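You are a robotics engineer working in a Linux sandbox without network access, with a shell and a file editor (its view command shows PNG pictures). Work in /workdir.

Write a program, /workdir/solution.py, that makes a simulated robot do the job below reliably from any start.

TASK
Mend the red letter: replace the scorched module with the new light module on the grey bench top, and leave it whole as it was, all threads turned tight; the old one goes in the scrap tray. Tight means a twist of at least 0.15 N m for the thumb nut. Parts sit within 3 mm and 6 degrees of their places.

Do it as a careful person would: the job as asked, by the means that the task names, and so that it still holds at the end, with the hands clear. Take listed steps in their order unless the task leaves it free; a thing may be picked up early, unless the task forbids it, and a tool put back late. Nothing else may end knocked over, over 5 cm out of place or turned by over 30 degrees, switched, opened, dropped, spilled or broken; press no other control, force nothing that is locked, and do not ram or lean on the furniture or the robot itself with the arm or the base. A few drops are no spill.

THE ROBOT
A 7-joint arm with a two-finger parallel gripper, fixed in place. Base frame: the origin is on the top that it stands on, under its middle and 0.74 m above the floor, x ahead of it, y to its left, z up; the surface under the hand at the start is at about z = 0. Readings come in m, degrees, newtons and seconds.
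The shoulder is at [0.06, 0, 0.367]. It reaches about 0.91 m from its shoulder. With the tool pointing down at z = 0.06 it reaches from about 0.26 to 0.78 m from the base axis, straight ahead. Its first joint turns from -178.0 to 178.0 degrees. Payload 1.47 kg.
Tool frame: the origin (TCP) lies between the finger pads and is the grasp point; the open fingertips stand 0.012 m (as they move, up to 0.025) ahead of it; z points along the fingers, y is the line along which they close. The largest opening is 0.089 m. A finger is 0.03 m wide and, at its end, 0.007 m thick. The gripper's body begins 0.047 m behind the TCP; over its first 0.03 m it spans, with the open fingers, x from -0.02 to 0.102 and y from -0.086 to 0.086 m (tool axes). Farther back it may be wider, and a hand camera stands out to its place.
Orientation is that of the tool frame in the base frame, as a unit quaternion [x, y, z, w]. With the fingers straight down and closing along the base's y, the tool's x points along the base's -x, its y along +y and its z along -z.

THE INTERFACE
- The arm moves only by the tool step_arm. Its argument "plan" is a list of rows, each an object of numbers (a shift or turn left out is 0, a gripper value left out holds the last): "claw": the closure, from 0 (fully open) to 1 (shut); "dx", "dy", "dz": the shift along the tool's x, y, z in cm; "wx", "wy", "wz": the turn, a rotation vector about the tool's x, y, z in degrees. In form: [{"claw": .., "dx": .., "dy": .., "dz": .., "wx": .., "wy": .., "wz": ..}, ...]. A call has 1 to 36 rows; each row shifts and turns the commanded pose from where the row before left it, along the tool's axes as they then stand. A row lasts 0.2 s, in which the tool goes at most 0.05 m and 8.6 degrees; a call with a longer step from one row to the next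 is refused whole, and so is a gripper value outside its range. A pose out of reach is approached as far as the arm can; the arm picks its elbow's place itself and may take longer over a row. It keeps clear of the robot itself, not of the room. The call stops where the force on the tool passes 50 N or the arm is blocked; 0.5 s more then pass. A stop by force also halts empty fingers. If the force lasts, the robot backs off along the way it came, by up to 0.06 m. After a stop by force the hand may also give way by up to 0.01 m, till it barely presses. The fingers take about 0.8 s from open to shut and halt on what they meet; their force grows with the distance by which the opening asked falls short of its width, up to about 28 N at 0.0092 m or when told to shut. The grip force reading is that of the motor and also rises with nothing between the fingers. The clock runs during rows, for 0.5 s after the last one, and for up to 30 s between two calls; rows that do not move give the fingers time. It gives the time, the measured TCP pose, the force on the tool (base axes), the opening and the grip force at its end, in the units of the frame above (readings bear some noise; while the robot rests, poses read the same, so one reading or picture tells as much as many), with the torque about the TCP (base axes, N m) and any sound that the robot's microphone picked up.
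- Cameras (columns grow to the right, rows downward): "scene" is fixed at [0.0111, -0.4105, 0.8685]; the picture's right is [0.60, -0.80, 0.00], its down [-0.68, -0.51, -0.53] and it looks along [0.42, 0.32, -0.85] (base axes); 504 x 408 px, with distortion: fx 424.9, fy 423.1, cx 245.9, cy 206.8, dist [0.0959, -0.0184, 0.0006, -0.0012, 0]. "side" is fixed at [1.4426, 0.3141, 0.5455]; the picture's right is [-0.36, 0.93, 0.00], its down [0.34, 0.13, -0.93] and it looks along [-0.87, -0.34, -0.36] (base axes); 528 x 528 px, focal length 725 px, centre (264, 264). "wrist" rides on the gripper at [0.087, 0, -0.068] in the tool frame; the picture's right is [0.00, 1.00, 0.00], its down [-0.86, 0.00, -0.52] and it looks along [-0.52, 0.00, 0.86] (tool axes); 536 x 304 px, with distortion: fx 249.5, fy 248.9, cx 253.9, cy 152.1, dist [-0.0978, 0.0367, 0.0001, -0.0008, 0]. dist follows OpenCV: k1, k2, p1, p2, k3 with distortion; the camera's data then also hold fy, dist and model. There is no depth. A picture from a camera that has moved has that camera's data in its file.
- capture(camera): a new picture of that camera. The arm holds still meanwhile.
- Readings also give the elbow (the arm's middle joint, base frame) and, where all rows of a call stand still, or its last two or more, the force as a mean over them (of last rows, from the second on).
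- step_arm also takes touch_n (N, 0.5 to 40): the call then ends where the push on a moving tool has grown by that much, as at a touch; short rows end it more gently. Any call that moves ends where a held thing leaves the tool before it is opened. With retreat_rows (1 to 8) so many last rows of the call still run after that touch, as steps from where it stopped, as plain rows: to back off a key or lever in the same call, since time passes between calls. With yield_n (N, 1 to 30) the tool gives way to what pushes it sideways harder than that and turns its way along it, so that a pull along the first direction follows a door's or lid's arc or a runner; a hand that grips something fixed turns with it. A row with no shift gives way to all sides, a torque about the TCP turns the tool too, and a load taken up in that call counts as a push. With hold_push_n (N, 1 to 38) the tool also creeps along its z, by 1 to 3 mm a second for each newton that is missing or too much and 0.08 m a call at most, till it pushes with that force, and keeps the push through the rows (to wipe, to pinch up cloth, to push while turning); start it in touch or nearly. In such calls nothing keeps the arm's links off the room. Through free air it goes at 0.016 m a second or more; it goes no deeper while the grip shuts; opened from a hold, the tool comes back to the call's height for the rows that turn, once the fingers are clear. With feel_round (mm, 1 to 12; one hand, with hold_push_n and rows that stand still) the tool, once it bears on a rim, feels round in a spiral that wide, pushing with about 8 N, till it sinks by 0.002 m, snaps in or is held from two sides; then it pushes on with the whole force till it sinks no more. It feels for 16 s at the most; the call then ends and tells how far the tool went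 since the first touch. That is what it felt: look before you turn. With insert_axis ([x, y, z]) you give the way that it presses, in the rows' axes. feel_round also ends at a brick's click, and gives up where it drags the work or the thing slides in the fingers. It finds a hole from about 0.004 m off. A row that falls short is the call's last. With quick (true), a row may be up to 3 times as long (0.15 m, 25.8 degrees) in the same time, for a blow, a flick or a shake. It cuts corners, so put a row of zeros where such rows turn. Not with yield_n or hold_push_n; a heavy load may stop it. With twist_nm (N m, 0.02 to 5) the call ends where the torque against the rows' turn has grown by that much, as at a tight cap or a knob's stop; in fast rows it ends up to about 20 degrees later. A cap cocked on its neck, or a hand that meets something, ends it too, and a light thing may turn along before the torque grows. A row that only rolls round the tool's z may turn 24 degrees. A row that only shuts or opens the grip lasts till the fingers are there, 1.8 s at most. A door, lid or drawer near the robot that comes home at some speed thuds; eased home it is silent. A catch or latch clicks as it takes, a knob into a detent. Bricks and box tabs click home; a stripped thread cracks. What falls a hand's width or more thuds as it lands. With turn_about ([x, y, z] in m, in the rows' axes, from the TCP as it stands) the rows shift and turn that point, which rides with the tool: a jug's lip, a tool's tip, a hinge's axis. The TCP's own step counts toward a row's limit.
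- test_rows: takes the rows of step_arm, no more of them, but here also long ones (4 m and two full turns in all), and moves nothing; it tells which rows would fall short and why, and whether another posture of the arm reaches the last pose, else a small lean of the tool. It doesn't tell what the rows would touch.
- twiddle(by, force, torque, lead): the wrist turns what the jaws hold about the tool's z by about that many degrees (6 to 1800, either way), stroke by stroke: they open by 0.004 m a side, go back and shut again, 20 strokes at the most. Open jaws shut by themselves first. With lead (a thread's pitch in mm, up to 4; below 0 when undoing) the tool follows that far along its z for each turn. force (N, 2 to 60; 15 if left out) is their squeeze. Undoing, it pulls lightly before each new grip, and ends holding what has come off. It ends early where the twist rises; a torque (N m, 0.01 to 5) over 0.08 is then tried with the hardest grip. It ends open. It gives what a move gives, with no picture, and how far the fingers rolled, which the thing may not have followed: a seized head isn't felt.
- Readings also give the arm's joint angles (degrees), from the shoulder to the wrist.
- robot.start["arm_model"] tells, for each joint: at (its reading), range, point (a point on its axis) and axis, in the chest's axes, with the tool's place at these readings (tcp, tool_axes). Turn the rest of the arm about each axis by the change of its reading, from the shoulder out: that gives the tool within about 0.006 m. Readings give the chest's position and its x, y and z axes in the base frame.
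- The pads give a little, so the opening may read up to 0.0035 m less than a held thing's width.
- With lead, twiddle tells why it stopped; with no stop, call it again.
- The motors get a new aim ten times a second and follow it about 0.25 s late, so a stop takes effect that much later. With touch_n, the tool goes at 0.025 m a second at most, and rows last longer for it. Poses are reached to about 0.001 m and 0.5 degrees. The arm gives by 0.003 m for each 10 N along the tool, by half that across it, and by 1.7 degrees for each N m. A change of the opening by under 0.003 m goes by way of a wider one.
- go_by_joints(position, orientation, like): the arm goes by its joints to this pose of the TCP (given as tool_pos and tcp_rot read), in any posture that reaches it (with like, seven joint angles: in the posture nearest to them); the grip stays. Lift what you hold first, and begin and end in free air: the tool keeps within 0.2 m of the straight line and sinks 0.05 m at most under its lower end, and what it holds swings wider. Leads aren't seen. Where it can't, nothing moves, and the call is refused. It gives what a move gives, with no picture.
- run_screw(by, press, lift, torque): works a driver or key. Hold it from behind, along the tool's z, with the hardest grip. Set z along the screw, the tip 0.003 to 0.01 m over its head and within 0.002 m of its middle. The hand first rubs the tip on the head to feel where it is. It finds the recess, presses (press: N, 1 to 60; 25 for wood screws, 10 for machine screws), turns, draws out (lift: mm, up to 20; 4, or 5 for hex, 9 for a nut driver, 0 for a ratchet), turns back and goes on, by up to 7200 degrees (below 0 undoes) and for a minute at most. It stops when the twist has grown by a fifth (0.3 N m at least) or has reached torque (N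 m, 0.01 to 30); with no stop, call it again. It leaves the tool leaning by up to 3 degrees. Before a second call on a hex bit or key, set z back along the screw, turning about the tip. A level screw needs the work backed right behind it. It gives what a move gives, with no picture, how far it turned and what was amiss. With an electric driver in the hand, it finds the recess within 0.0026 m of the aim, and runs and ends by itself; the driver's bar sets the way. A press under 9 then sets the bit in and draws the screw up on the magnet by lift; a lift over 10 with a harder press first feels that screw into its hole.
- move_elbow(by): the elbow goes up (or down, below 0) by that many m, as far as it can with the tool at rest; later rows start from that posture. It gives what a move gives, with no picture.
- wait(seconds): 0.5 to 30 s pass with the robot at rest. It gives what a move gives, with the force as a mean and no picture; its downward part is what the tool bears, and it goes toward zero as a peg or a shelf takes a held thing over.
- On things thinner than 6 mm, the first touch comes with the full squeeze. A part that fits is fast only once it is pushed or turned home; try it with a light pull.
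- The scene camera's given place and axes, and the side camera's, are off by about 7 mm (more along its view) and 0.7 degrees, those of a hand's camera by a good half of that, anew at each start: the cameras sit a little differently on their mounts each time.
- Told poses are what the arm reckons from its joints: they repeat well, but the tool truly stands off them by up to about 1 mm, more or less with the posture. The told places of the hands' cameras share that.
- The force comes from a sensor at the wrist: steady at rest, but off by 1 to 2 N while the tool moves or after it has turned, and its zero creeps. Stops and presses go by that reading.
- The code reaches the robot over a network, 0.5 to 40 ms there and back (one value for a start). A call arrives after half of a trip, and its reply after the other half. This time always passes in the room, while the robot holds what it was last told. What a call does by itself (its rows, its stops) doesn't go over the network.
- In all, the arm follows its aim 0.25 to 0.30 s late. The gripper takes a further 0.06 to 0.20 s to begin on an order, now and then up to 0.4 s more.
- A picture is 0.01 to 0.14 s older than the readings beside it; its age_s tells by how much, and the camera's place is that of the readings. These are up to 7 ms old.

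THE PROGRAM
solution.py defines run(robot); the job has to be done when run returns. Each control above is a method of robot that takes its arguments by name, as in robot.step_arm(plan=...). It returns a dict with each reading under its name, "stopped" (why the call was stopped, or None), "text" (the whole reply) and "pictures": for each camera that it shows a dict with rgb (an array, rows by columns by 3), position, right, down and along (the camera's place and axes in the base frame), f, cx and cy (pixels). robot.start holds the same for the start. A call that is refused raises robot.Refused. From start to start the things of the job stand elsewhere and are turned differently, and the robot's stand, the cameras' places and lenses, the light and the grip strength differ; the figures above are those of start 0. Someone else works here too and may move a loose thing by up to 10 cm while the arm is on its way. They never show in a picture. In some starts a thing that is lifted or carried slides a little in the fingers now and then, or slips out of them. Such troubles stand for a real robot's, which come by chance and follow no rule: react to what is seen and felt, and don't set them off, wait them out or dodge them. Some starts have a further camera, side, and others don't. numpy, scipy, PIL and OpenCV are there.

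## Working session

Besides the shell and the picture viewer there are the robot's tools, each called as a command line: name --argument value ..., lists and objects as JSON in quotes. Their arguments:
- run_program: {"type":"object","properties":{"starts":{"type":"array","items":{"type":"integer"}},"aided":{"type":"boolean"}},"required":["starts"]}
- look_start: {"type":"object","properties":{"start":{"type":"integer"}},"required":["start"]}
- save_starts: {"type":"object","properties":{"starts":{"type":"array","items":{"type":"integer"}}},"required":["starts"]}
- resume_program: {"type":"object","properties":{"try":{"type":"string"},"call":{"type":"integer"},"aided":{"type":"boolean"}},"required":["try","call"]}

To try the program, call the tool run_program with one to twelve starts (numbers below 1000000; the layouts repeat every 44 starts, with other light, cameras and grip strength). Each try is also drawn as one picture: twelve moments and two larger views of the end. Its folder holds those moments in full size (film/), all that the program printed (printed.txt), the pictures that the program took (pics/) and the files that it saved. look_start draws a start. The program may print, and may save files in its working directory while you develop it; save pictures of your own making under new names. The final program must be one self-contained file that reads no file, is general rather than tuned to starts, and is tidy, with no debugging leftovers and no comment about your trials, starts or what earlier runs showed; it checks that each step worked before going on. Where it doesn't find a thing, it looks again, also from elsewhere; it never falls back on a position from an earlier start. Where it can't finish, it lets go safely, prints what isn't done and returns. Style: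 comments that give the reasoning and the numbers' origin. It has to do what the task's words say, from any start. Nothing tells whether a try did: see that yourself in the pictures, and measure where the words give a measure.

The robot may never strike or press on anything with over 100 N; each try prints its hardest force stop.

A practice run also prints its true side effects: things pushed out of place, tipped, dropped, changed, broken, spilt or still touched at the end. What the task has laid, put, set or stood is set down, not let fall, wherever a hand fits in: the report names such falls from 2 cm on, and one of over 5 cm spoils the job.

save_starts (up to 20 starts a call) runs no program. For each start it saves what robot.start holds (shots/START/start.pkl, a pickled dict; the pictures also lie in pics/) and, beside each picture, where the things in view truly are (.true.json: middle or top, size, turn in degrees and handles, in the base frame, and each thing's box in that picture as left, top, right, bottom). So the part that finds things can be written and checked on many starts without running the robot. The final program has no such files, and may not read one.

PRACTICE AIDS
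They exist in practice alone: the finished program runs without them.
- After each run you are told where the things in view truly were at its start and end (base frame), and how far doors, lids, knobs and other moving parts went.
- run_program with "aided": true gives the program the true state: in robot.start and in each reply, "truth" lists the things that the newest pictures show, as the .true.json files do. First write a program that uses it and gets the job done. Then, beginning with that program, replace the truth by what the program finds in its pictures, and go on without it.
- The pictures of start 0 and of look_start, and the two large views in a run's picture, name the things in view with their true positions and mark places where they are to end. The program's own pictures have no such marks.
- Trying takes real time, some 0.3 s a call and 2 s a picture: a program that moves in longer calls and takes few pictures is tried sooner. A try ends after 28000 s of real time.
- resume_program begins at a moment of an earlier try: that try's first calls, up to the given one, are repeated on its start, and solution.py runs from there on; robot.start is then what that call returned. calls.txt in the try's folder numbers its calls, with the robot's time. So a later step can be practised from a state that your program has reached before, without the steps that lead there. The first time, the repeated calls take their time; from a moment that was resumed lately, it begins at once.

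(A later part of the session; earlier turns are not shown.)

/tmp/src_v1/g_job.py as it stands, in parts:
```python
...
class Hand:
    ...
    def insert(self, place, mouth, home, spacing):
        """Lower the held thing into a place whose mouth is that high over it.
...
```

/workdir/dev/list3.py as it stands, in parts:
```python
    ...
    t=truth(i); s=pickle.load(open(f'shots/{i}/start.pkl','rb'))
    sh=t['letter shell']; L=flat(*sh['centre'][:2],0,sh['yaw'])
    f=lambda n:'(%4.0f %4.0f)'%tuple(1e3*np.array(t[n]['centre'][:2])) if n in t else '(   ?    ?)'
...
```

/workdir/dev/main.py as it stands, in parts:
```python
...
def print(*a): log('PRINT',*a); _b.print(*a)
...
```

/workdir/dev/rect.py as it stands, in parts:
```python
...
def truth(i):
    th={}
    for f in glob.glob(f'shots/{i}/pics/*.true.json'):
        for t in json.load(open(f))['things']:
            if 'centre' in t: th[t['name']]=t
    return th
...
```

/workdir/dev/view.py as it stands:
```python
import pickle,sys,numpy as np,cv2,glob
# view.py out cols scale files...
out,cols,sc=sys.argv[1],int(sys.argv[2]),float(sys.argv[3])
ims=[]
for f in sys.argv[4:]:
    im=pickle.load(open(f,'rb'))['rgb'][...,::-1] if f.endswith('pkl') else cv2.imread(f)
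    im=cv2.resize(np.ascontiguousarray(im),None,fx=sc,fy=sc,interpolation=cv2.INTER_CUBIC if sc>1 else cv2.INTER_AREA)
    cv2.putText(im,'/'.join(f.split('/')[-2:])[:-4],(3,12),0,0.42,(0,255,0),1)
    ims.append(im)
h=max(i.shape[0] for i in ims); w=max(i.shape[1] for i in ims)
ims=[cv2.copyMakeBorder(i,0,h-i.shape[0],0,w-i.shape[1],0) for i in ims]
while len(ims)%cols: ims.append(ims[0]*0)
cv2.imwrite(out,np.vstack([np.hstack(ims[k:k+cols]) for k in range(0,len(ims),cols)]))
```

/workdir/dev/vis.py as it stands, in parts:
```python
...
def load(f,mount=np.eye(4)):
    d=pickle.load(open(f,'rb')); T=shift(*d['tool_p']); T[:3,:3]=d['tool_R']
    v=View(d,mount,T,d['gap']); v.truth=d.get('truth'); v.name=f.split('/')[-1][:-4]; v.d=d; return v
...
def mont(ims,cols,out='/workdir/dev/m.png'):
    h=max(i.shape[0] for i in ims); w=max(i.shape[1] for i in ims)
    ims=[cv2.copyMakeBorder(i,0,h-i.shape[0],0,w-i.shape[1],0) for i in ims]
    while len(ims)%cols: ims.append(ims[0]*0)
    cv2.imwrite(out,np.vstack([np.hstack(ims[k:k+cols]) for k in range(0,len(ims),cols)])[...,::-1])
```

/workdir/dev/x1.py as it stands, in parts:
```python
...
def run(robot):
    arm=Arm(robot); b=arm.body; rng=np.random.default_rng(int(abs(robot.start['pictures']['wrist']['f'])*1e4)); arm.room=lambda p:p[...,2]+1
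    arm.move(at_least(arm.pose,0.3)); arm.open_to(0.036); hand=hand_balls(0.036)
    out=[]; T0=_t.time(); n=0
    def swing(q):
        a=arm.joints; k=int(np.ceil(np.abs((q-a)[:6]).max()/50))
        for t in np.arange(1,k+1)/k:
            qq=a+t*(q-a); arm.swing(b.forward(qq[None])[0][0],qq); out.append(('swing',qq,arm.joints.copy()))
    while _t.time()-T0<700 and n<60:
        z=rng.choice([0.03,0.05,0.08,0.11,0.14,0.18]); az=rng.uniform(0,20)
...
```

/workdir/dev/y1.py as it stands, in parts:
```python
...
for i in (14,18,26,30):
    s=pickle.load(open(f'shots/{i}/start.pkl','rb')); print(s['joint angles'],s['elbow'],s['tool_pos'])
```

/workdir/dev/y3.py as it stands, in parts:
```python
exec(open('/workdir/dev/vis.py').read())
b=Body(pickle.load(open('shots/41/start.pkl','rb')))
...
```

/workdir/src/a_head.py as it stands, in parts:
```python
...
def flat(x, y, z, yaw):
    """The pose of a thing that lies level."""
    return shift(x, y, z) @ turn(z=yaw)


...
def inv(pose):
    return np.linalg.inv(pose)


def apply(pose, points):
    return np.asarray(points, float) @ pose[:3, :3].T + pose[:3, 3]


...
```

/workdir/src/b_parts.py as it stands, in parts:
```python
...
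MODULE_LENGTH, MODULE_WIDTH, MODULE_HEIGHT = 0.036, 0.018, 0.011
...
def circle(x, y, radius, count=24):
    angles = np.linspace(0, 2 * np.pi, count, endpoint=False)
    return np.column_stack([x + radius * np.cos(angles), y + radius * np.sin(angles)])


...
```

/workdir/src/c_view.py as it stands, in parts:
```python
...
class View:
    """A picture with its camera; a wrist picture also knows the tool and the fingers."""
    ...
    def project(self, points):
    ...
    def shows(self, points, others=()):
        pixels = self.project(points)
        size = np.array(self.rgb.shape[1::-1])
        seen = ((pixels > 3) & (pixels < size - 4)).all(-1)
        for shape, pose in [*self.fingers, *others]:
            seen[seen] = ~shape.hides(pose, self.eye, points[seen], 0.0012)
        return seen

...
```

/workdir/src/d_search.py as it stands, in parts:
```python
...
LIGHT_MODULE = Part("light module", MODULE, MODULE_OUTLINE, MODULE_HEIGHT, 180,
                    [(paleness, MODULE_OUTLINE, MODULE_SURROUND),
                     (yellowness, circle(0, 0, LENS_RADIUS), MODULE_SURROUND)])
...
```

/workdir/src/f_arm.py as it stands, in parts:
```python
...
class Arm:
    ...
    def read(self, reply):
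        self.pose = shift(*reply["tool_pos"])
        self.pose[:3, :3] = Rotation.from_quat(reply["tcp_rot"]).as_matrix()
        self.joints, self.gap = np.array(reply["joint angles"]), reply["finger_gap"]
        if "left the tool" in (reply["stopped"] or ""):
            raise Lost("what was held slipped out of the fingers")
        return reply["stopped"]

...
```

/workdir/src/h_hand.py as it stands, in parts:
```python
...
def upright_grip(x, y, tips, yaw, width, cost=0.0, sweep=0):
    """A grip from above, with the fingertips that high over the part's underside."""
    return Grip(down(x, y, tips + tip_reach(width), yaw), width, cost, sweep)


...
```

```bash
cd /workdir && cat > dev/y6.py <<'E'
exec(open('/workdir/dev/vis.py').read())
sys.path.insert(0,'dev'); from rect import truth
ims=[]
for i in range(44):
    t=truth(i); s=pickle.load(open(f'shots/{i}/start.pkl','rb')); sh=t['letter shell']; L=flat(*sh['centre'][:2],0,sh['yaw'])
    for c in ('side','scene'):
        if c not in s['pictures']: continue
        v=View(s['pictures'][c]); P=apply(L,np.array([(x,0.38,0) for x in np.arange(-0.7,0.6,0.04)]+[(0.6,y,0) for y in np.arange(-0.38,0.39,0.04)]))
        if v.shows(P[-20:]).sum()<8: continue
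        im=v.rgb.astype(np.uint8).copy()
        for p in v.project(P[v.shows(P)]): cv2.circle(im,tuple(p.astype(int)),2,(0,255,0),-1)
        im=cv2.resize(im,(300,int(300*im.shape[0]/im.shape[1])),interpolation=cv2.INTER_AREA); cv2.putText(im,'%d %s'%(i,c),(3,12),0,0.45,(255,255,0),1); ims.append(im[:250])
print(len(ims)); mont(ims[:20],5)
E
python dev/y6.py
```

```text
54
```

View /workdir/dev/m.png

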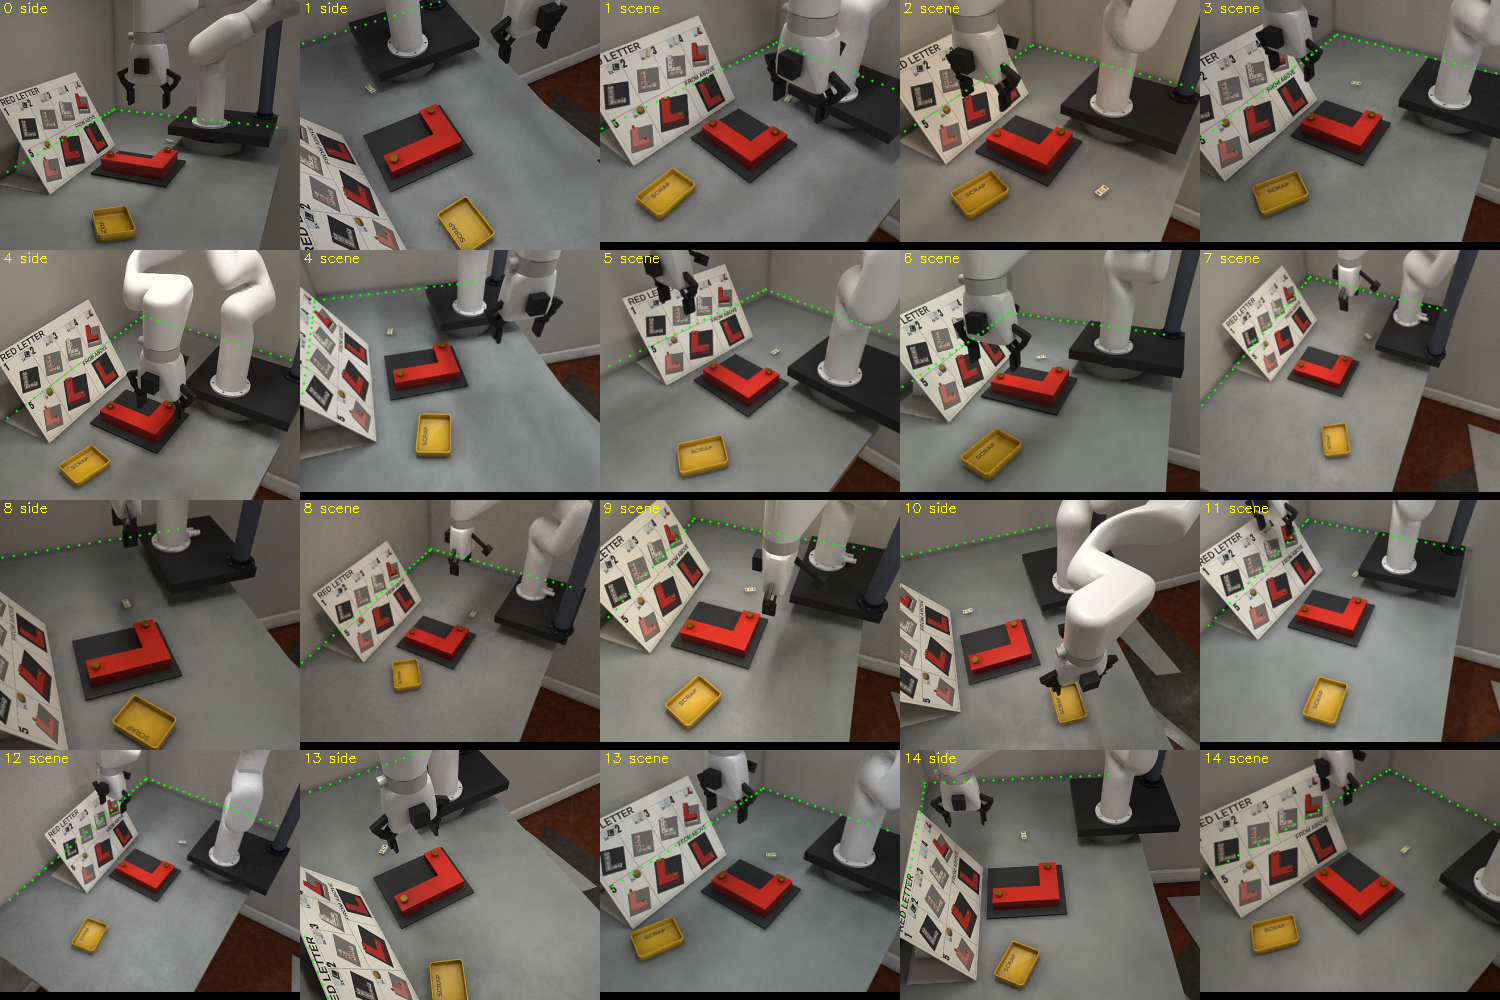

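```bash
cd /workdir && for s in 42 8 15; do echo "=== $s"; grep -n "find_loose\|find_again\|FOUND" runs/014_start$s/log.txt | cut -c1-150; done; grep -n -B8 -A6 -m1 "find_again" runs/014_start42/log.txt | cut -c1-200;  grep -n -B8 -A3 -m1 "find_again\|find_loose" runs/014_start15/log.txt | cut -c1-200; tail -22 runs/014_start8/log.txt | cut -c1-200
```

```text
=== 42
400:635 >> find_again red shell(547.7 -327.1 0.0 y-179.9 t0.0)
401:635 >> find_loose red shell(547.7 -327.1 0.0 y-179.9 t0.0)
=== 8
325:666 >> find_loose reflector plate(131.4 474.3 72.4 y-60.0 t0.2)
376:682    FOUND reflector plate (134.7 462.5 40.0 y-62.6 t0.0) tilt 0 mid [134.71 462.47  42.  ]
=== 15
366:635 >> find_again red shell(395.8 248.0 0.0 y-104.6 t0.0)
367:635 >> find_loose red shell(395.8 248.0 0.0 y-104.6 t0.0)
446:684 >> find_loose reflector plate(488.4 350.7 279.2 y-110.9 t0.5)
497:700    FOUND reflector plate (488.1 303.1 39.6 y-134.2 t20.8) tilt 21 mid [488.27 303.79  41.5 ]
523:716 >> find_again red shell(395.8 248.0 0.0 y-104.6 t0.0)
524:716 >> find_loose red shell(395.8 248.0 0.0 y-104.6 t0.0)
533:724 >> find_loose reflector plate(356.2 213.5 276.9 y-161.8 t0.7)
584:740    FOUND reflector plate (318.0 191.9 40.0 y-165.8 t0.0) tilt 0 mid [317.96 191.87  42.  ]
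392-635    fit ['PLATE'] (548.5 -327.1 70.5 y-179.9 t0.3) -> (548.2 -326.1 71.6 y180.0 t0.2) 0.88
393-635    fit ['SHELL'] (547.7 -327.1 0.0 y-179.9 t0.0) -> (548.0 -327.1 0.0 y-179.9 t0.0) 0.50
394-635    fit ['SHELL'] (550.7 -327.1 0.0 y-179.9 t0.0) -> (548.0 -327.1 0.0 y-179.9 t0.0) 0.50
395-635    fit ['SHELL'] (549.2 -324.5 0.0 y-179.9 t0.0) -> (548.0 -327.1 0.0 y-179.9 t0.0) 0.50
396-635    fit ['SHELL'] (546.2 -324.5 0.0 y-179.9 t0.0) -> (548.0 -327.1 0.0 y-179.9 t0.0) 0.50
397-635    fit ['SHELL'] (544.7 -327.1 0.0 y-179.9 t0.0) -> (544.7 -327.1 0.0 y-179.9 t0.0) 0.48
398-635    fit ['SHELL'] (546.2 -329.7 0.0 y-179.9 t0.0) -> (547.7 -327.7 0.0 y180.0 t0.0) 0.51
399-635    fit ['SHELL'] (549.2 -329.7 0.0 y-179.9 t0.0) -> (549.2 -327.7 0.0 y179.9 t0.0) 0.50
400:635 >> find_again red shell(547.7 -327.1 0.0 y-179.9 t0.0)
401-635 >> find_loose red shell(547.7 -327.1 0.0 y-179.9 t0.0)
402-635 >> poses_of_large red shell(547.7 -327.1 0.0 y-179.9 t0.0)
403-635 >> look_round
404-635    plan_rows n12 cost 0.07 worst 0.00 opt 0 0.2s
405-638 #156 step n=10 t321 (548.2 -326.5 299.5 y100.9 t0.2) F [0.1, 0.02, -0.07] T [-0.02, 0.01, 0.0] g44.0/28 q [-29, 24, -6, 90, 3, 66, -136] 
406-639 #157 cap wrist
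358-635    fit ['PLATE'] (396.0 248.6 70.4 y-104.9 t0.3) -> (395.2 248.4 71.2 y-104.8 t0.4) 0.90
359-635    fit ['SHELL'] (395.8 248.0 0.0 y-104.6 t0.0) -> (395.8 248.1 0.0 y-104.7 t0.0) 0.49
360-635    fit ['SHELL'] (398.8 248.0 0.0 y-104.6 t0.0) -> (397.4 247.7 0.0 y-104.7 t0.0) 0.53
361-635    fit ['SHELL'] (397.3 250.6 0.0 y-104.6 t0.0) -> (397.3 253.8 0.0 y-104.7 t0.0) 0.42
362-635    fit ['SHELL'] (394.3 250.6 0.0 y-104.6 t0.0) -> (394.3 246.5 0.0 y-105.9 t0.0) 0.21
363-635    fit ['SHELL'] (392.8 248.0 0.0 y-104.6 t0.0) -> (392.7 249.9 0.0 y-104.0 t0.0) 0.22
364-635    fit ['SHELL'] (394.3 245.4 0.0 y-104.6 t0.0) -> (395.0 245.2 0.0 y-104.7 t0.0) 0.47
365-635    fit ['SHELL'] (397.3 245.4 0.0 y-104.6 t0.0) -> (397.4 247.7 0.0 y-104.7 t0.0) 0.53
366:635 >> find_again red shell(395.8 248.0 0.0 y-104.6 t0.0)
367-635 >> find_loose red shell(395.8 248.0 0.0 y-104.6 t0.0)
368-635 >> poses_of_large red shell(395.8 248.0 0.0 y-104.6 t0.0)
369-635 >> look_round
1226    fit ['PLAQUE'] (314.1 351.9 0.0 y-89.7 t0.0) -> (314.6 352.3 -0.0 y-89.7 t0.0) 0.92
1226    fit ['PLAQUE'] (315.3 352.8 0.0 y-89.5 t0.0) -> (314.6 352.3 -0.0 y-89.7 t0.0) 0.92
1226    fit ['SHELL'] (315.6 353.4 10.0 y-89.6 t0.0) -> (315.3 353.1 10.0 y-89.5 t0.0) 1.00
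1226    fit ['NUT'] (397.4 400.8 50.0 y-89.7 t0.0) -> (396.3 400.9 50.0 y-89.7 t0.0) 0.75
1226    fit ['NUT'] (400.4 400.8 50.0 y-89.7 t0.0) -> (396.3 400.9 50.0 y-89.7 t0.0) 0.75
1226    fit ['NUT'] (398.9 403.4 50.0 y-89.7 t0.0) -> (396.3 400.9 50.0 y-89.7 t0.0) 0.75
1226    fit ['NUT'] (395.9 403.4 50.0 y-89.7 t0.0) -> (396.3 400.9 50.0 y-89.7 t0.0) 0.75
1226    fit ['NUT'] (394.4 400.8 50.0 y-89.7 t0.0) -> (396.3 400.9 50.0 y-89.7 t0.0) 0.75
1226    fit ['NUT'] (395.9 398.2 50.0 y-89.7 t0.0) -> (396.3 400.9 50.0 y-89.7 t0.0) 0.75
1226    fit ['NUT'] (398.9 398.2 50.0 y-89.7 t0.0) -> (396.3 400.9 50.0 y-89.7 t0.0) 0.75
1226    fit ['NUT'] (241.3 298.2 50.0 y-89.7 t0.0) -> (241.2 297.1 50.0 y-89.7 t0.0) 0.53
1226    fit ['NUT'] (244.3 298.2 50.0 y-89.7 t0.0) -> (242.4 298.1 50.0 y-89.7 t0.0) 0.41
1226    fit ['NUT'] (242.8 300.8 50.0 y-89.7 t0.0) -> (242.3 300.6 50.0 y-89.7 t0.0) 0.34
1226    fit ['NUT'] (239.8 300.8 50.0 y-89.7 t0.0) -> (239.6 300.6 50.0 y-89.7 t0.0) 0.44
1226    fit ['NUT'] (238.3 298.2 50.0 y-89.7 t0.0) -> (240.0 297.5 50.0 y-89.7 t0.0) 0.41
1226    fit ['NUT'] (239.8 295.7 50.0 y-89.7 t0.0) -> (240.7 297.2 50.0 y-89.7 t0.0) 0.53
1226    fit ['NUT'] (242.8 295.7 50.0 y-89.7 t0.0) -> (241.3 297.2 50.0 y-89.7 t0.0) 0.50
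1226 PRINT Stopped, because a thumb nut isn't seen in its place. Not done: check the finished letter.
1226 >> let_go
1227 #390 step n=1 t758 (314.6 351.4 169.9 y118.8 t0.1) F [-0.25, -0.95, 0.47] T [0.11, -0.03, -0.01] g50.3/0 q [16, 11, 38, 136, -11, 36, -57] 
1228 #391 step n=5 t759 (314.8 351.6 209.9 y118.8 t0.1) F [-0.3, -0.86, 0.55] T [0.09, -0.01, 0.0] g50.3/0 q [14, 4, 40, 134, -4, 43, -62] 
1228 END
```

```bash
cd /workdir && grep -v "  fit\|search\|cap wrist\|plan_" runs/014_start8/log.txt | awk '/take_off_plate/{p=1} /scrap_old/{p=0} p' | sed -e 's/ F \[[^]]*\] T \[[^]]*\]//' -e 's/ q \[[^]]*\]//'| cut -c1-170 | head -24;  grep -v "  fit\|search\|cap wrist\|plan_" runs/014_start15/log.txt | awk '/take_off_plate/{p=1} /scrap_old/{p=0} p' | sed -e 's/ F \[[^]]*\] T \[[^]]*\]//' -e 's/ q \[[^]]*\]//'| cut -c1-170 | grep -B2 -A1 "left the\|FOUND"; sed -n '406,480p' runs/014_start42/log.txt | grep "fit" | tail -12 | cut -c1-140; python dev/view.py dev/m.png 3 1 runs/014_start42/s_015[357].pkl runs/014_start42/s_0159.pkl $(ls runs/014_start8/s_*.pkl | tail -1)
```

```text
644 >> take_off_plate
644 >> sight_letter
646 #144 step n=11 t309 (310.9 351.2 170.1 y-149.7 t0.0) g70.6/0 
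647 >> transfer reflector plate(312.5 352.0 24.0 y-89.8 t0.0)
647 >> fetch reflector plate(312.5 352.0 24.0 y-89.8 t0.0)
647 >> pick reflector plate(312.5 352.0 24.0 y-89.8 t0.0)
647 >> grasp reflector plate(312.5 352.0 24.0 y-89.8 t0.0)
647 #146 step n=1 t310 (310.9 351.2 170.0 y-149.7 t0.0) g58.5/0 
649 #147 step n=8 t312 (289.2 400.3 86.9 y180.0 t0.2) g58.5/0 
650 #149 step n=3 t313 (290.5 400.5 81.8 y-179.9 t0.3) g58.5/0 
652 #150 step touch_n=4 n=9 t316 (290.0 400.8 47.4 y-179.9 t0.3) g58.5/0 
658 #151 step n=1 t317 (289.9 400.5 47.3 y-179.9 t0.3) g44.1/28 
662 #153 step n=10 t320 (290.0 400.3 86.5 y-179.9 t0.2) g44.1/28 
662 >> set_down red shell(131.2 474.0 0.0 y-59.8 t0.0)
662 >> bring red shell(131.2 474.0 0.0 y-59.8 t0.0)
665 #154 step n=10 t322 (87.0 504.7 95.5 y-150.0 t0.1) g0.0/18 {'stopped': 'stopped in row 10: the held thing left the tool; the commanded pose is now the measured one'}
666 #155 step n=4 t324 (86.7 504.1 169.4 y-150.1 t0.1) g0.0/22 
666 >> find_loose reflector plate(131.4 474.3 72.4 y-60.0 t0.2)
666 >> poses_of_large reflector plate(131.4 474.3 72.4 y-60.0 t0.2)
666 >> look_round
667 #156 step n=8 t326 (131.3 475.1 300.8 y-143.4 t0.2) g0.0/23 
670 #158 step n=16 t330 (131.5 474.1 299.3 y126.4 t0.2) g0.0/23 
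674 #160 step n=16 t333 (131.6 474.1 300.2 y36.2 t0.2) g0.0/22 
677 #162 step n=16 t337 (131.5 474.0 300.4 y-53.6 t0.3) g0.0/23 
677 >> look_round
681 #170 step n=9 t354 (483.9 403.3 299.9 y178.6 t0.2) g44.0/28 
684 #172 step n=16 t355 (484.2 403.7 300.5 y159.1 t0.2) g0.0/17 {'stopped': 'stopped in row 6: the held thing left the tool; the commanded pose is now the measured one', 
684 #173 step n=3 t356 (484.4 403.6 300.6 y159.1 t0.2) g0.0/23 
--
693 #178 step n=16 t366 (488.3 350.2 300.3 y-5.4 t0.0) g0.0/23 
696 #180 step n=16 t370 (488.2 350.6 300.2 y-95.8 t0.1) g0.0/23 
700    FOUND reflector plate (488.1 303.1 39.6 y-134.2 t20.8) tilt 21 mid [488.27 303.79  41.5 ]
700    T reflector plate [0.487, 0.305, 0.041] -134.0 22 [0.0, 0.083]
--
716 >> look_round
720 #190 step n=10 t395 (396.6 247.5 299.9 y171.4 t0.3) g44.0/27 
723 #192 step n=16 t398 (395.1 249.2 299.8 y108.3 t0.1) g0.0/19 {'stopped': 'stopped in row 11: the held thing left the tool; the commanded pose is now the measured one',
724 #193 step n=3 t399 (395.1 249.2 299.9 y108.3 t0.1) g0.0/22 
--
733 #198 step n=16 t409 (356.3 213.6 300.1 y-9.4 t0.1) g0.0/23 
736 #200 step n=16 t413 (356.3 213.5 300.1 y-99.1 t0.2) g0.0/23 
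740    FOUND reflector plate (318.0 191.9 40.0 y-165.8 t0.0) tilt 0 mid [317.96 191.87  42.  ]
740    T reflector plate [0.316, 0.192, 0.042] -166.0 0 [0.04, 0.044]
654    fit ['SHELL'] (647.7 -332.1 0.0 y-5.4 t0.0) -> (644.5 -328.3 -9.6 y-4.1 t16.2) 0.25
654    fit ['SHELL'] (644.5 -328.3 -9.6 y-4.1 t16.2) -> (644.7 -327.5 -4.3 y-2.9 t17.5) 0.13
680    fit ['SHELL'] (647.7 -336.2 0.0 y-5.4 t0.0) -> (644.4 -320.1 1.1 y2.0 t5.6) 0.34
680    fit ['SHELL'] (532.7 -336.2 25.0 y89.9 t0.0) -> (523.1 -348.9 7.1 y92.1 t8.1) 0.56
680    fit ['SHELL'] (542.7 -316.2 50.0 y89.9 t0.0) -> (541.2 -314.3 44.6 y89.6 t2.3) 0.44
```

View /workdir/dev/m.png

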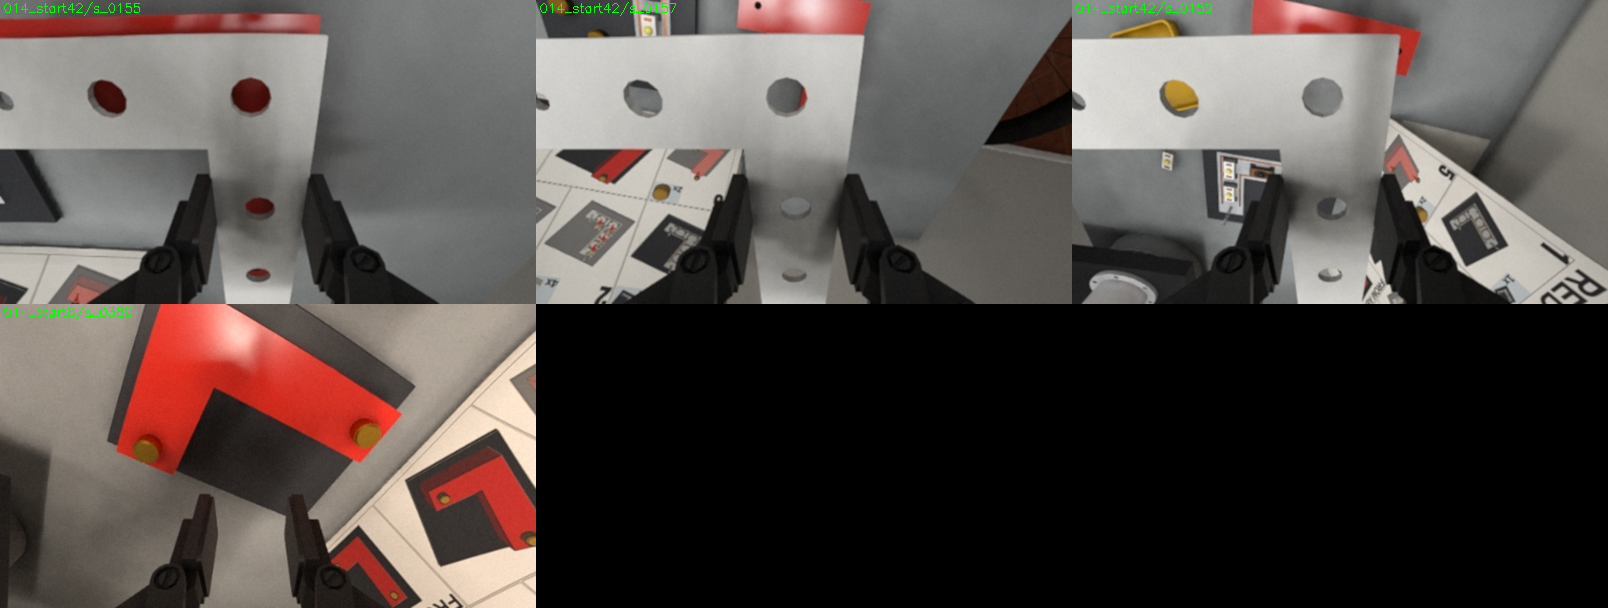

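```bash
cd /workdir && for s in 8 15 45; do echo "== $s"; grep -A2 ">> check_hold" runs/014_start$s/log.txt | grep "fit" | cut -c1-140; done; grep -B3 "left the tool" runs/014_start15/log.txt runs/014_start8/log.txt| grep step | cut -c1-190
```

```text
== 8
332    fit ['NUT'] (374.1 329.8 39.8 y90.3 t0.3) -> (373.5 327.9 40.8 y90.3 t0.4) 0.88
580    fit ['NUT'] (338.4 288.1 40.3 y89.7 t0.1) -> (338.3 287.5 41.2 y89.7 t0.1) 0.75
637    fit ['SHELL'] (131.6 473.4 29.7 y-60.0 t0.2) -> (130.9 471.6 28.7 y-60.3 t0.6) 0.78
702    fit ['PLATE'] (131.2 474.2 69.6 y-60.1 t0.1) -> (131.3 474.1 70.5 y-60.1 t0.2) 0.95
735    fit ['MODULE'] (322.6 563.9 35.2 y-140.8 t0.9) -> (319.6 561.5 32.4 y-140.8 t0.9) 1.00
777    fit ['MODULE'] (352.2 151.8 30.1 y88.5 t0.6) -> (356.3 151.8 25.3 y88.6 t0.5) 0.94
801    fit ['MODULE'] (293.9 400.4 37.2 y0.0 t0.2) -> (292.5 400.4 35.6 y0.0 t0.3) 1.00
835    fit ['PLATE'] (312.5 351.6 66.5 y-89.8 t0.1) -> (312.4 351.4 67.1 y-89.8 t0.1) 0.97
864    fit ['SHELL'] (313.0 351.9 67.1 y-89.5 t0.1) -> (313.2 351.7 67.5 y-89.7 t0.2) 0.98
891    fit ['NUT'] (393.7 399.6 80.8 y90.2 t0.0) -> (393.2 399.4 81.0 y90.2 t0.1) 0.84
1068    fit ['NUT'] (239.0 297.9 81.1 y90.1 t0.1) -> (239.0 298.2 80.9 y90.1 t0.2) 0.97
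1077    fit ['NUT'] (240.5 298.1 61.7 y90.2 t0.4) -> (240.2 298.2 61.8 y90.2 t0.4) 1.00
== 15
322    fit ['NUT'] (499.9 -31.9 39.3 y44.9 t0.2) -> (500.0 -32.3 40.0 y44.9 t0.3) 0.91
548    fit ['NUT'] (446.9 -37.1 40.5 y45.0 t0.2) -> (447.2 -37.1 40.9 y45.0 t0.2) 0.97
600    fit ['SHELL'] (394.8 248.1 30.3 y-104.4 t0.1) -> (394.7 248.1 31.3 y-104.4 t0.5) 0.65
635    fit ['PLATE'] (396.0 248.6 70.4 y-104.9 t0.3) -> (395.2 248.4 71.2 y-104.8 t0.4) 0.90
716    fit ['PLATE'] (396.1 247.4 69.4 y-104.5 t0.3) -> (394.8 247.2 70.2 y-104.7 t0.8) 0.93
758    fit ['PLATE'] (394.9 248.1 70.0 y-104.6 t0.2) -> (395.3 247.6 70.4 y-104.5 t0.1) 0.96
790    fit ['MODULE'] (621.0 334.3 33.5 y-5.0 t0.1) -> (622.1 334.2 33.0 y-5.1 t0.2) 1.00
829    fit ['MODULE'] (496.2 74.7 37.2 y-44.5 t0.6) -> (496.4 74.7 38.8 y-44.5 t0.6) 0.80
860    fit ['PLATE'] (476.8 28.3 67.2 y-134.1 t0.2) -> (476.6 29.4 67.8 y-134.3 t0.2) 0.97
887    fit ['SHELL'] (475.9 28.1 67.6 y-134.3 t0.4) -> (474.9 27.6 66.2 y-134.5 t0.5) 0.81
897    fit ['SHELL'] (476.7 27.1 27.0 y-134.1 t0.2) -> (477.6 27.8 23.4 y-134.1 t0.4) 1.00
926    fit ['NUT'] (567.0 5.1 80.7 y45.4 t0.0) -> (566.7 5.7 80.9 y45.4 t0.1) 0.88
1111    fit ['NUT'] (384.7 41.9 81.2 y105.4 t0.3) -> (383.8 41.1 82.4 y105.4 t0.2) 0.88
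== 45
331    fit ['NUT'] (332.3 -174.7 39.5 y0.4 t0.1) -> (332.5 -173.9 39.0 y0.4 t0.0) 0.97
569    fit ['NUT'] (292.1 -139.3 40.0 y-44.8 t0.3) -> (293.4 -139.4 40.2 y-44.8 t0.2) 0.94
620    fit ['SHELL'] (457.9 65.6 29.6 y-149.8 t0.1) -> (458.4 65.4 29.8 y-149.9 t0.4) 1.00
653    fit ['PLATE'] (459.1 65.2 69.7 y-150.3 t0.2) -> (458.4 65.3 70.2 y-150.1 t0.2) 0.87
683    fit ['MODULE'] (633.7 -114.8 34.3 y-82.4 t0.4) -> (634.1 -119.1 30.7 y-82.5 t0.4) 0.94
runs/014_start15/log.txt-681 #170 step n=9 t354 (483.9 403.3 299.9 y178.6 t0.2) F [1.25, 0.25, 0.95] T [0.03, 0.2, -0.01] g44.0/28 q [-114, -26, 153, 90, 13, 67, -143] 
runs/014_start15/log.txt:684 #172 step n=16 t355 (484.2 403.7 300.5 y159.1 t0.2) F [0.7, 0.3, 0.7] T [-0.03, 0.12, -0.01] g0.0/17 q [-110, -27, 147, 90, 15, 68, -125] {'stopped': 'stopped in
runs/014_start15/log.txt-720 #190 step n=10 t395 (396.6 247.5 299.9 y171.4 t0.3) F [0.45, 0.33, 0.69] T [-0.09, 0.09, -0.01] g44.0/27 q [-106, 10, 144, 130, -6, 58, -130] 
runs/014_start15/log.txt:723 #192 step n=16 t398 (395.1 249.2 299.8 y108.3 t0.1) F [-1.5, 0.5, -1.4] T [-0.08, -0.22, 0.01] g0.0/19 q [-108, 10, 146, 130, -6, 58, -67] {'stopped': 'stopped i
runs/014_start8/log.txt:665 #154 step n=10 t322 (87.0 504.7 95.5 y-150.0 t0.1) F [0.23, 1.59, -0.34] T [-0.08, 0.0, -0.01] g0.0/18 q [60, 32, 26, 119, -26, 34, -105] {'stopped': 'stopped in 
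```

```bash
cd /workdir && python dev/view.py dev/m.png 3 1 runs/014_start15/s_0166.pkl runs/014_start15/s_0169.pkl runs/014_start15/s_0171.pkl runs/014_start15/s_018[69].pkl runs/014_start15/s_0191.pkl
```

```text
Traceback (most recent call last):
  File "/workdir/dev/view.py", line 6, in <module>
    im=pickle.load(open(f,'rb'))['rgb'][...,::-1] if f.endswith('pkl') else cv2.imread(f)
                   ~~~~^^^^^^^^
FileNotFoundError: [Errno 2] No such file or directory: 'runs/014_start15/s_0166.pkl'
```

View /workdir/dev/m.png

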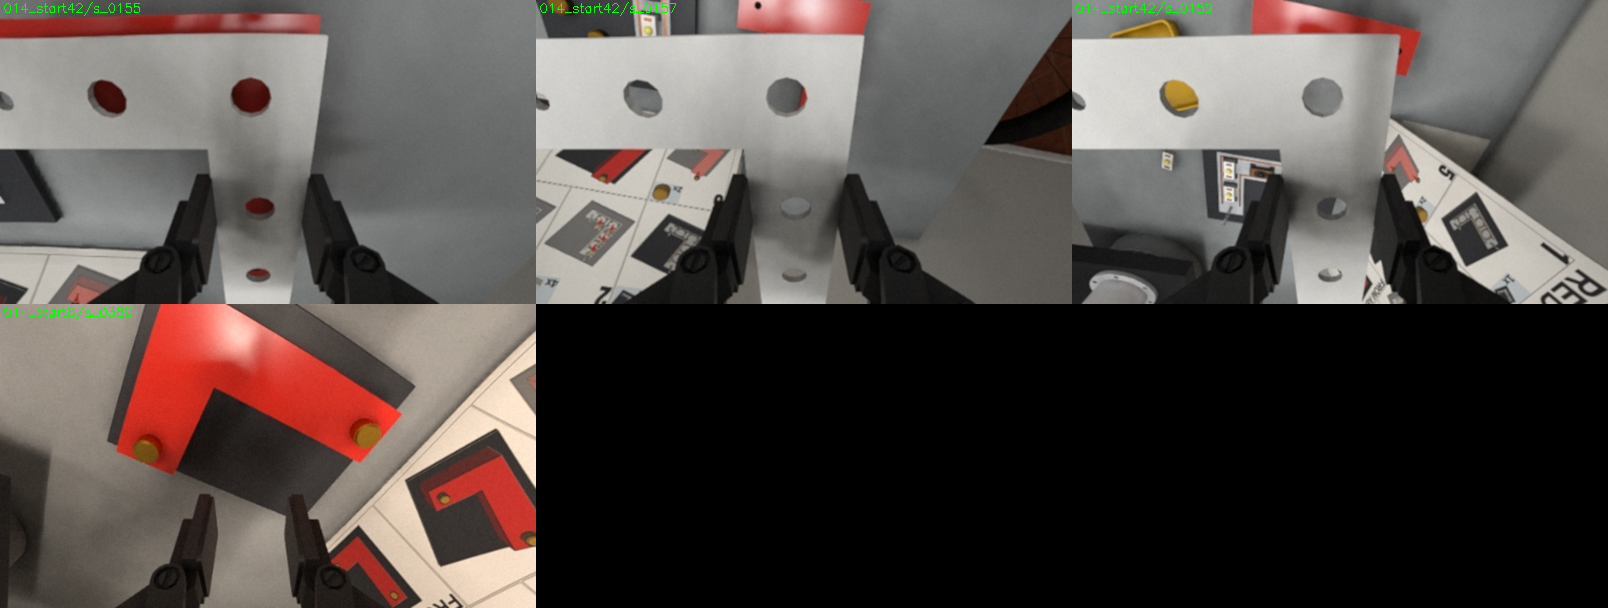

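```bash
cd /workdir && f(){ grep -v "search\|cap wrist\|plan_" runs/$1/log.txt | awk -v a=$2 -v b=$3 '$1>=a && $1<=b' | sed -e 's/ T \[[^]]*\]//' -e 's/ q \[[^]]*\]//' -e "s/{'stopped': .stopped in row \([0-9]*\): the force.*/STOP\1/" | cut -c1-135 | uniq -f1 -w14 ; }; f 014_start15 886 905; echo; f 014_start8 727 812
```

```text
886 #292 step n=11 t566 (493.2 78.3 101.5 y135.6 t0.3) F [-1.03, -0.04, -2.55] g55.9/28 
886 >> check_hold
887    fit ['SHELL'] (475.9 28.1 67.6 y-134.3 t0.4) -> (474.9 27.6 66.2 y-134.5 t0.5) 0.81
887    fit ['PLAQUE'] (475.1 28.4 -0.0 y-134.6 t0.0) -> (475.2 28.5 -0.0 y-134.4 t0.0) 0.67
887 >> insert
888 #294 step n=3 t567 (495.3 78.0 101.7 y135.6 t0.4) F [-1.14, -0.01, -2.64] g55.9/28 
890 #295 step touch_n=4 n=10 t570 (494.5 77.4 62.2 y135.6 t0.3) F [0.2, -0.2, -1.4] g55.9/28 
891 #296 step n=3 t571 (494.5 77.4 62.7 y135.6 t0.3) F [0.05, -0.01, -1.51] g55.9/28 
893 #297 step n=3 t572 (496.0 77.3 62.7 y135.6 t0.7) F [0.17, 0.05, -0.72] g55.9/28 
894 #298 step n=3 t573 (494.9 77.5 62.3 y135.6 t0.6) F [0.23, -0.15, -1.57] g55.9/28 
896 #299 step touch_n=2 n=10 t574 (495.0 77.5 61.9 y135.5 t0.3) F [-0.3, 0.1, -1.2] g55.9/28 STOP3
897 #300 step n=3 t576 (494.9 77.8 62.3 y136.0 t0.3) F [-0.18, 0.12, -1.41] g55.9/28 
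897 >> check_hold
897    fit ['SHELL'] (476.7 27.1 27.0 y-134.1 t0.2) -> (477.6 27.8 23.4 y-134.1 t0.4) 1.00
897    fit ['PLAQUE'] (476.7 27.0 -0.0 y-134.4 t0.0) -> (474.5 28.4 -0.0 y-134.5 t0.0) 0.97
899 #302 step n=3 t577 (491.1 78.8 66.0 y135.5 t0.5) F [-0.25, -0.01, -1.16] g55.9/28 
903 #303 step touch_n=2 n=10 t579 (490.9 78.8 53.6 y135.5 t0.5) F [0.2, -0.1, -1.2] g55.9/28 STOP9
905 #304 step touch_n=3 n=4 t580 (491.5 78.4 50.3 y135.5 t0.5) F [0.0, 0.0, -1.6] g55.9/28 STOP4
905 >> release letter(474.5 28.4 -0.0 y-134.5 t0.0)

728 #198 step n=10 t391 (293.6 400.1 82.7 y-179.7 t0.1) F [0.17, -0.06, 0.2] g17.9/28 
728 >> set_down scrap tray(322.1 563.4 -0.0 y128.9 t0.0)
728 >> bring scrap tray(322.1 563.4 -0.0 y128.9 t0.0)
734 #199 step n=23 t396 (322.4 563.5 65.4 y39.3 t0.4) F [-0.63, -2.28, 0.64] g17.9/28 
734 >> check_hold
735    fit ['MODULE'] (322.6 563.9 35.2 y-140.8 t0.9) -> (319.6 561.5 32.4 y-140.8 t0.9) 1.00
735    fit ['TRAY'] (322.1 563.4 -0.0 y128.9 t0.0) -> (322.2 563.5 -0.0 y128.8 t0.0) 0.78
736 #201 step n=3 t397 (325.1 564.9 67.3 y39.2 t0.2) F [-0.74, -2.46, 0.59] g17.9/28 
738 #202 step touch_n=3 n=7 t399 (325.1 566.7 41.9 y39.3 t0.2) F [0.0, -0.1, 0.1] g17.9/28 
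740 #203 step touch_n=2 n=12 t402 (325.9 566.2 34.1 y39.2 t0.2) F [0.0, 0.2, 0.3] g17.9/28 STOP10
740 >> release scrap tray(322.2 563.5 -0.0 y128.8 t0.0)
741 #204 step n=1 t403 (325.9 566.2 34.0 y39.2 t0.2) F [-0.15, 0.16, 0.01] g32.0/0 
742 #205 step n=5 t404 (325.2 566.4 73.9 y39.2 t0.2) F [-0.06, 0.11, -0.06] g32.0/0 
742    fit ['TRAY'] (322.2 563.5 -0.0 y128.8 t0.0) -> (321.9 563.4 -0.0 y128.9 t0.0) 0.76
743    fit ['MODULE'] (320.2 562.1 4.1 y-141.0 t0.4) -> (319.3 560.3 4.1 y-141.7 t0.4) 0.69
743 >> fit_new_module
743 >> find_on_bench light moduleNone
743 >> bench_views
752 #207 step n=26 t414 (254.8 146.8 151.6 y173.9 t0.1) F [0.53, 2.23, -0.65] g32.0/0 
753    fit ['MODULE'] (254.9 148.2 -0.0 y92.7 t0.0) -> (254.4 147.2 -0.0 y90.3 t0.0) 1.00
753 >> transfer light module(254.4 147.2 -0.0 y90.3 t0.0)
753 >> fetch light module(254.4 147.2 -0.0 y90.3 t0.0)
753 >> pick light module(254.4 147.2 -0.0 y90.3 t0.0)
753 >> grasp light module(254.4 147.2 -0.0 y90.3 t0.0)
755 #209 step n=12 t418 (255.4 146.7 320.0 y173.8 t0.1) F [0.5, 2.24, -0.6] g32.0/0 
757 REFUSED go_by_joints it found no way there; nothing moved
758 #210 step n=4 t419 (255.3 146.7 319.9 y173.8 t0.1) F [0.63, 2.45, -0.79] g32.0/0 
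759 REFUSED go_by_joints it found no way there; nothing moved
760 #211 step n=4 t420 (255.3 146.7 319.9 y173.8 t0.1) F [0.66, 2.45, -0.78] g32.0/0 
762 REFUSED go_by_joints it found no way there; nothing moved
762 >> pick light module(254.4 147.2 -0.0 y90.3 t0.0)
762 >> grasp light module(254.4 147.2 -0.0 y90.3 t0.0)
764 #212 step n=10 t424 (262.2 146.8 67.0 y-179.5 t16.0) F [1.17, 2.69, -1.36] g32.0/0 
765 #213 step n=1 t425 (262.2 146.8 67.0 y-179.5 t16.0) F [0.73, 2.54, -0.74] g49.9/0 
766    fit ['MODULE'] (254.4 147.2 -0.0 y90.3 t0.0) -> (254.5 147.3 -0.0 y90.7 t0.0) 1.00
766 #215 step n=3 t426 (261.8 147.6 62.1 y-179.3 t16.2) F [0.77, 2.49, -0.8] g49.9/0 
768 #216 step touch_n=4 n=9 t429 (252.7 147.4 29.1 y-179.5 t16.0) F [-0.2, 0.2, 0.2] g49.9/0 
769 #217 step n=1 t430 (252.3 147.3 28.9 y-179.5 t16.0) F [-0.22, 0.06, 0.12] g35.9/28 
770    fit ['MODULE'] (254.5 147.3 -0.0 y90.7 t0.0) -> (254.2 147.3 -0.0 y89.5 t0.0) 0.86
773 #219 step n=11 t433 (252.6 147.5 68.7 y-179.3 t16.0) F [0.04, 0.05, -0.24] g35.9/28 
773 >> stand_in_the_open light module(254.5 147.5 39.8 y89.6 t0.0)
773 >> set_down
773 >> bring
776 #220 step n=8 t435 (350.2 151.5 59.0 y179.7 t15.7) F [0.22, 0.02, -0.41] g35.9/27 
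776 >> check_hold
777    fit ['MODULE'] (352.2 151.8 30.1 y88.5 t0.6) -> (356.3 151.8 25.3 y88.6 t0.5) 0.94
778 #222 step n=3 t436 (346.8 152.2 64.1 y179.5 t16.2) F [-0.18, -0.12, -0.04] g35.9/28 
781 #223 step touch_n=3 n=7 t438 (346.7 152.4 38.8 y179.5 t15.5) F [0.0, -0.1, 0.1] g35.9/28 
783 #224 step touch_n=2 n=12 t441 (347.1 152.5 28.8 y179.6 t15.5) F [0.2, 0.0, 0.4] g35.9/28 STOP11
783 >> release
783 #225 step n=1 t442 (347.0 152.5 28.8 y179.6 t15.5) F [0.01, 0.1, 0.13] g49.9/0 
784 #226 step n=5 t444 (358.0 152.2 67.2 y179.6 t15.5) F [0.13, 0.08, -0.01] g49.9/0 
785    fit ['MODULE'] (352.9 152.2 0.1 y88.6 t0.3) -> (353.1 151.6 0.1 y87.6 t0.3) 0.67
785 >> pick light module(349.1 151.7 0.1 y89.3 t0.3)
785 >> grasp light module(349.1 151.7 0.1 y89.3 t0.3)
786 #228 step n=1 t445 (358.0 152.2 67.1 y179.6 t15.5) F [0.2, 0.12, -0.26] g32.0/0 
789 #229 step n=18 t449 (349.1 151.2 70.6 y89.2 t0.6) F [-0.15, -1.54, -0.05] g32.0/0 
789    fit ['MODULE'] (349.1 151.7 0.1 y89.3 t0.3) -> (349.7 152.1 0.1 y88.8 t0.3) 1.00
790 #231 step n=3 t451 (349.3 151.5 64.2 y88.9 t0.5) F [-0.16, -1.78, 0.39] g32.0/0 
791 #232 step touch_n=4 n=9 t453 (350.1 152.0 30.6 y88.9 t0.5) F [0.0, 0.0, 0.1] g32.0/0 
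792 #233 step n=1 t454 (350.1 152.1 30.6 y88.9 t0.5) F [-0.12, -0.05, 0.0] g17.9/28 
793    fit ['MODULE'] (349.7 152.1 0.1 y88.8 t0.3) -> (348.2 152.3 0.1 y88.7 t0.3) 0.66
796 #235 step n=10 t457 (350.4 152.1 70.3 y88.9 t0.4) F [0.07, 0.08, -0.24] g17.9/28 
796 >> seat light module(351.2 152.2 39.8 y89.1 t0.4)
796 >> bring letter(312.9 352.2 -0.0 y-89.9 t0.0)
800 #236 step n=16 t461 (293.8 401.4 67.7 y-0.2 t0.5) F [-0.18, -0.61, -0.35] g17.9/28 
800 >> check_hold
801    fit ['MODULE'] (293.9 400.4 37.2 y0.0 t0.2) -> (292.5 400.4 35.6 y0.0 t0.3) 1.00
801    fit ['PLAQUE'] (312.9 352.2 -0.0 y-89.9 t0.0) -> (312.1 352.0 -0.0 y-89.9 t0.0) 0.82
801 >> insert
802 #238 step n=3 t462 (295.0 400.9 67.5 y-0.2 t0.5) F [-0.4, -0.69, 0.06] g17.9/28 
804 #239 step touch_n=4 n=4 t463 (296.1 401.0 52.3 y-0.2 t0.5) F [0.1, 0.1, 0.0] g17.9/28 
805 #240 step n=3 t464 (295.4 400.4 52.3 y-0.2 t0.5) F [0.16, 0.13, -0.11] g17.9/28 
806 #241 step n=3 t465 (295.6 400.7 51.9 y0.3 t0.5) F [0.08, 0.0, -0.1] g17.9/28 
807 #242 step n=3 t467 (295.0 401.7 51.9 y-0.2 t0.4) F [0.08, 0.1, -0.09] g17.9/28 
809 #243 step n=3 t468 (295.5 400.8 51.8 y-0.2 t0.5) F [0.07, -0.13, -0.12] g17.9/28 
811 #244 step touch_n=2 n=9 t470 (295.0 400.8 46.8 y-0.2 t0.5) F [0.1, 0.1, 0.2] g17.9/28 STOP8
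811 >> release letter(312.1 352.0 -0.0 y-89.9 t0.0)
812 #245 step n=1 t471 (295.0 400.8 46.7 y-0.2 t0.5) F [0.14, 0.21, -0.02] g32.0/0 
```

```bash
cd /workdir && cat > dev/y7.py <<'E'
exec(open('/workdir/dev/vis.py').read())
ims=[]
for r,n,z in (('8',200,.0053),('45',179,.0053),('8',221,None),('8',237,.0048),('8',234,.0048),('8',206,None)):
    m=pickle.load(open(f'runs/014_start{r}/mount.pkl','rb')); v=load(f'runs/014_start{r}/s_{n:04d}.pkl',m)
    c=v.project(apply(v.tool,(0,0,0.02 if n!=206 else 0.06)))
    im=cv2.resize(cv2.getRectSubPix(v.rgb.astype(np.uint8),(120,120),(float(int(c[0]))+.5,float(int(c[1]))+.5)),None,fx=3.5,fy=3.5,interpolation=cv2.INTER_CUBIC)
    if z:
        P=v.tool@inv(upright_grip(0,0,z,0,MODULE_WIDTH).pose)
        for p in v.project(apply(P,LIGHT_MODULE.corners)): cv2.circle(im,tuple(np.int32((p-np.floor(c)+59.5)*3.5)),2,(0,255,0),-1)
    ims.append(im)
mont(ims,3)
E
python dev/y7.py
```

```text
(no output)
```

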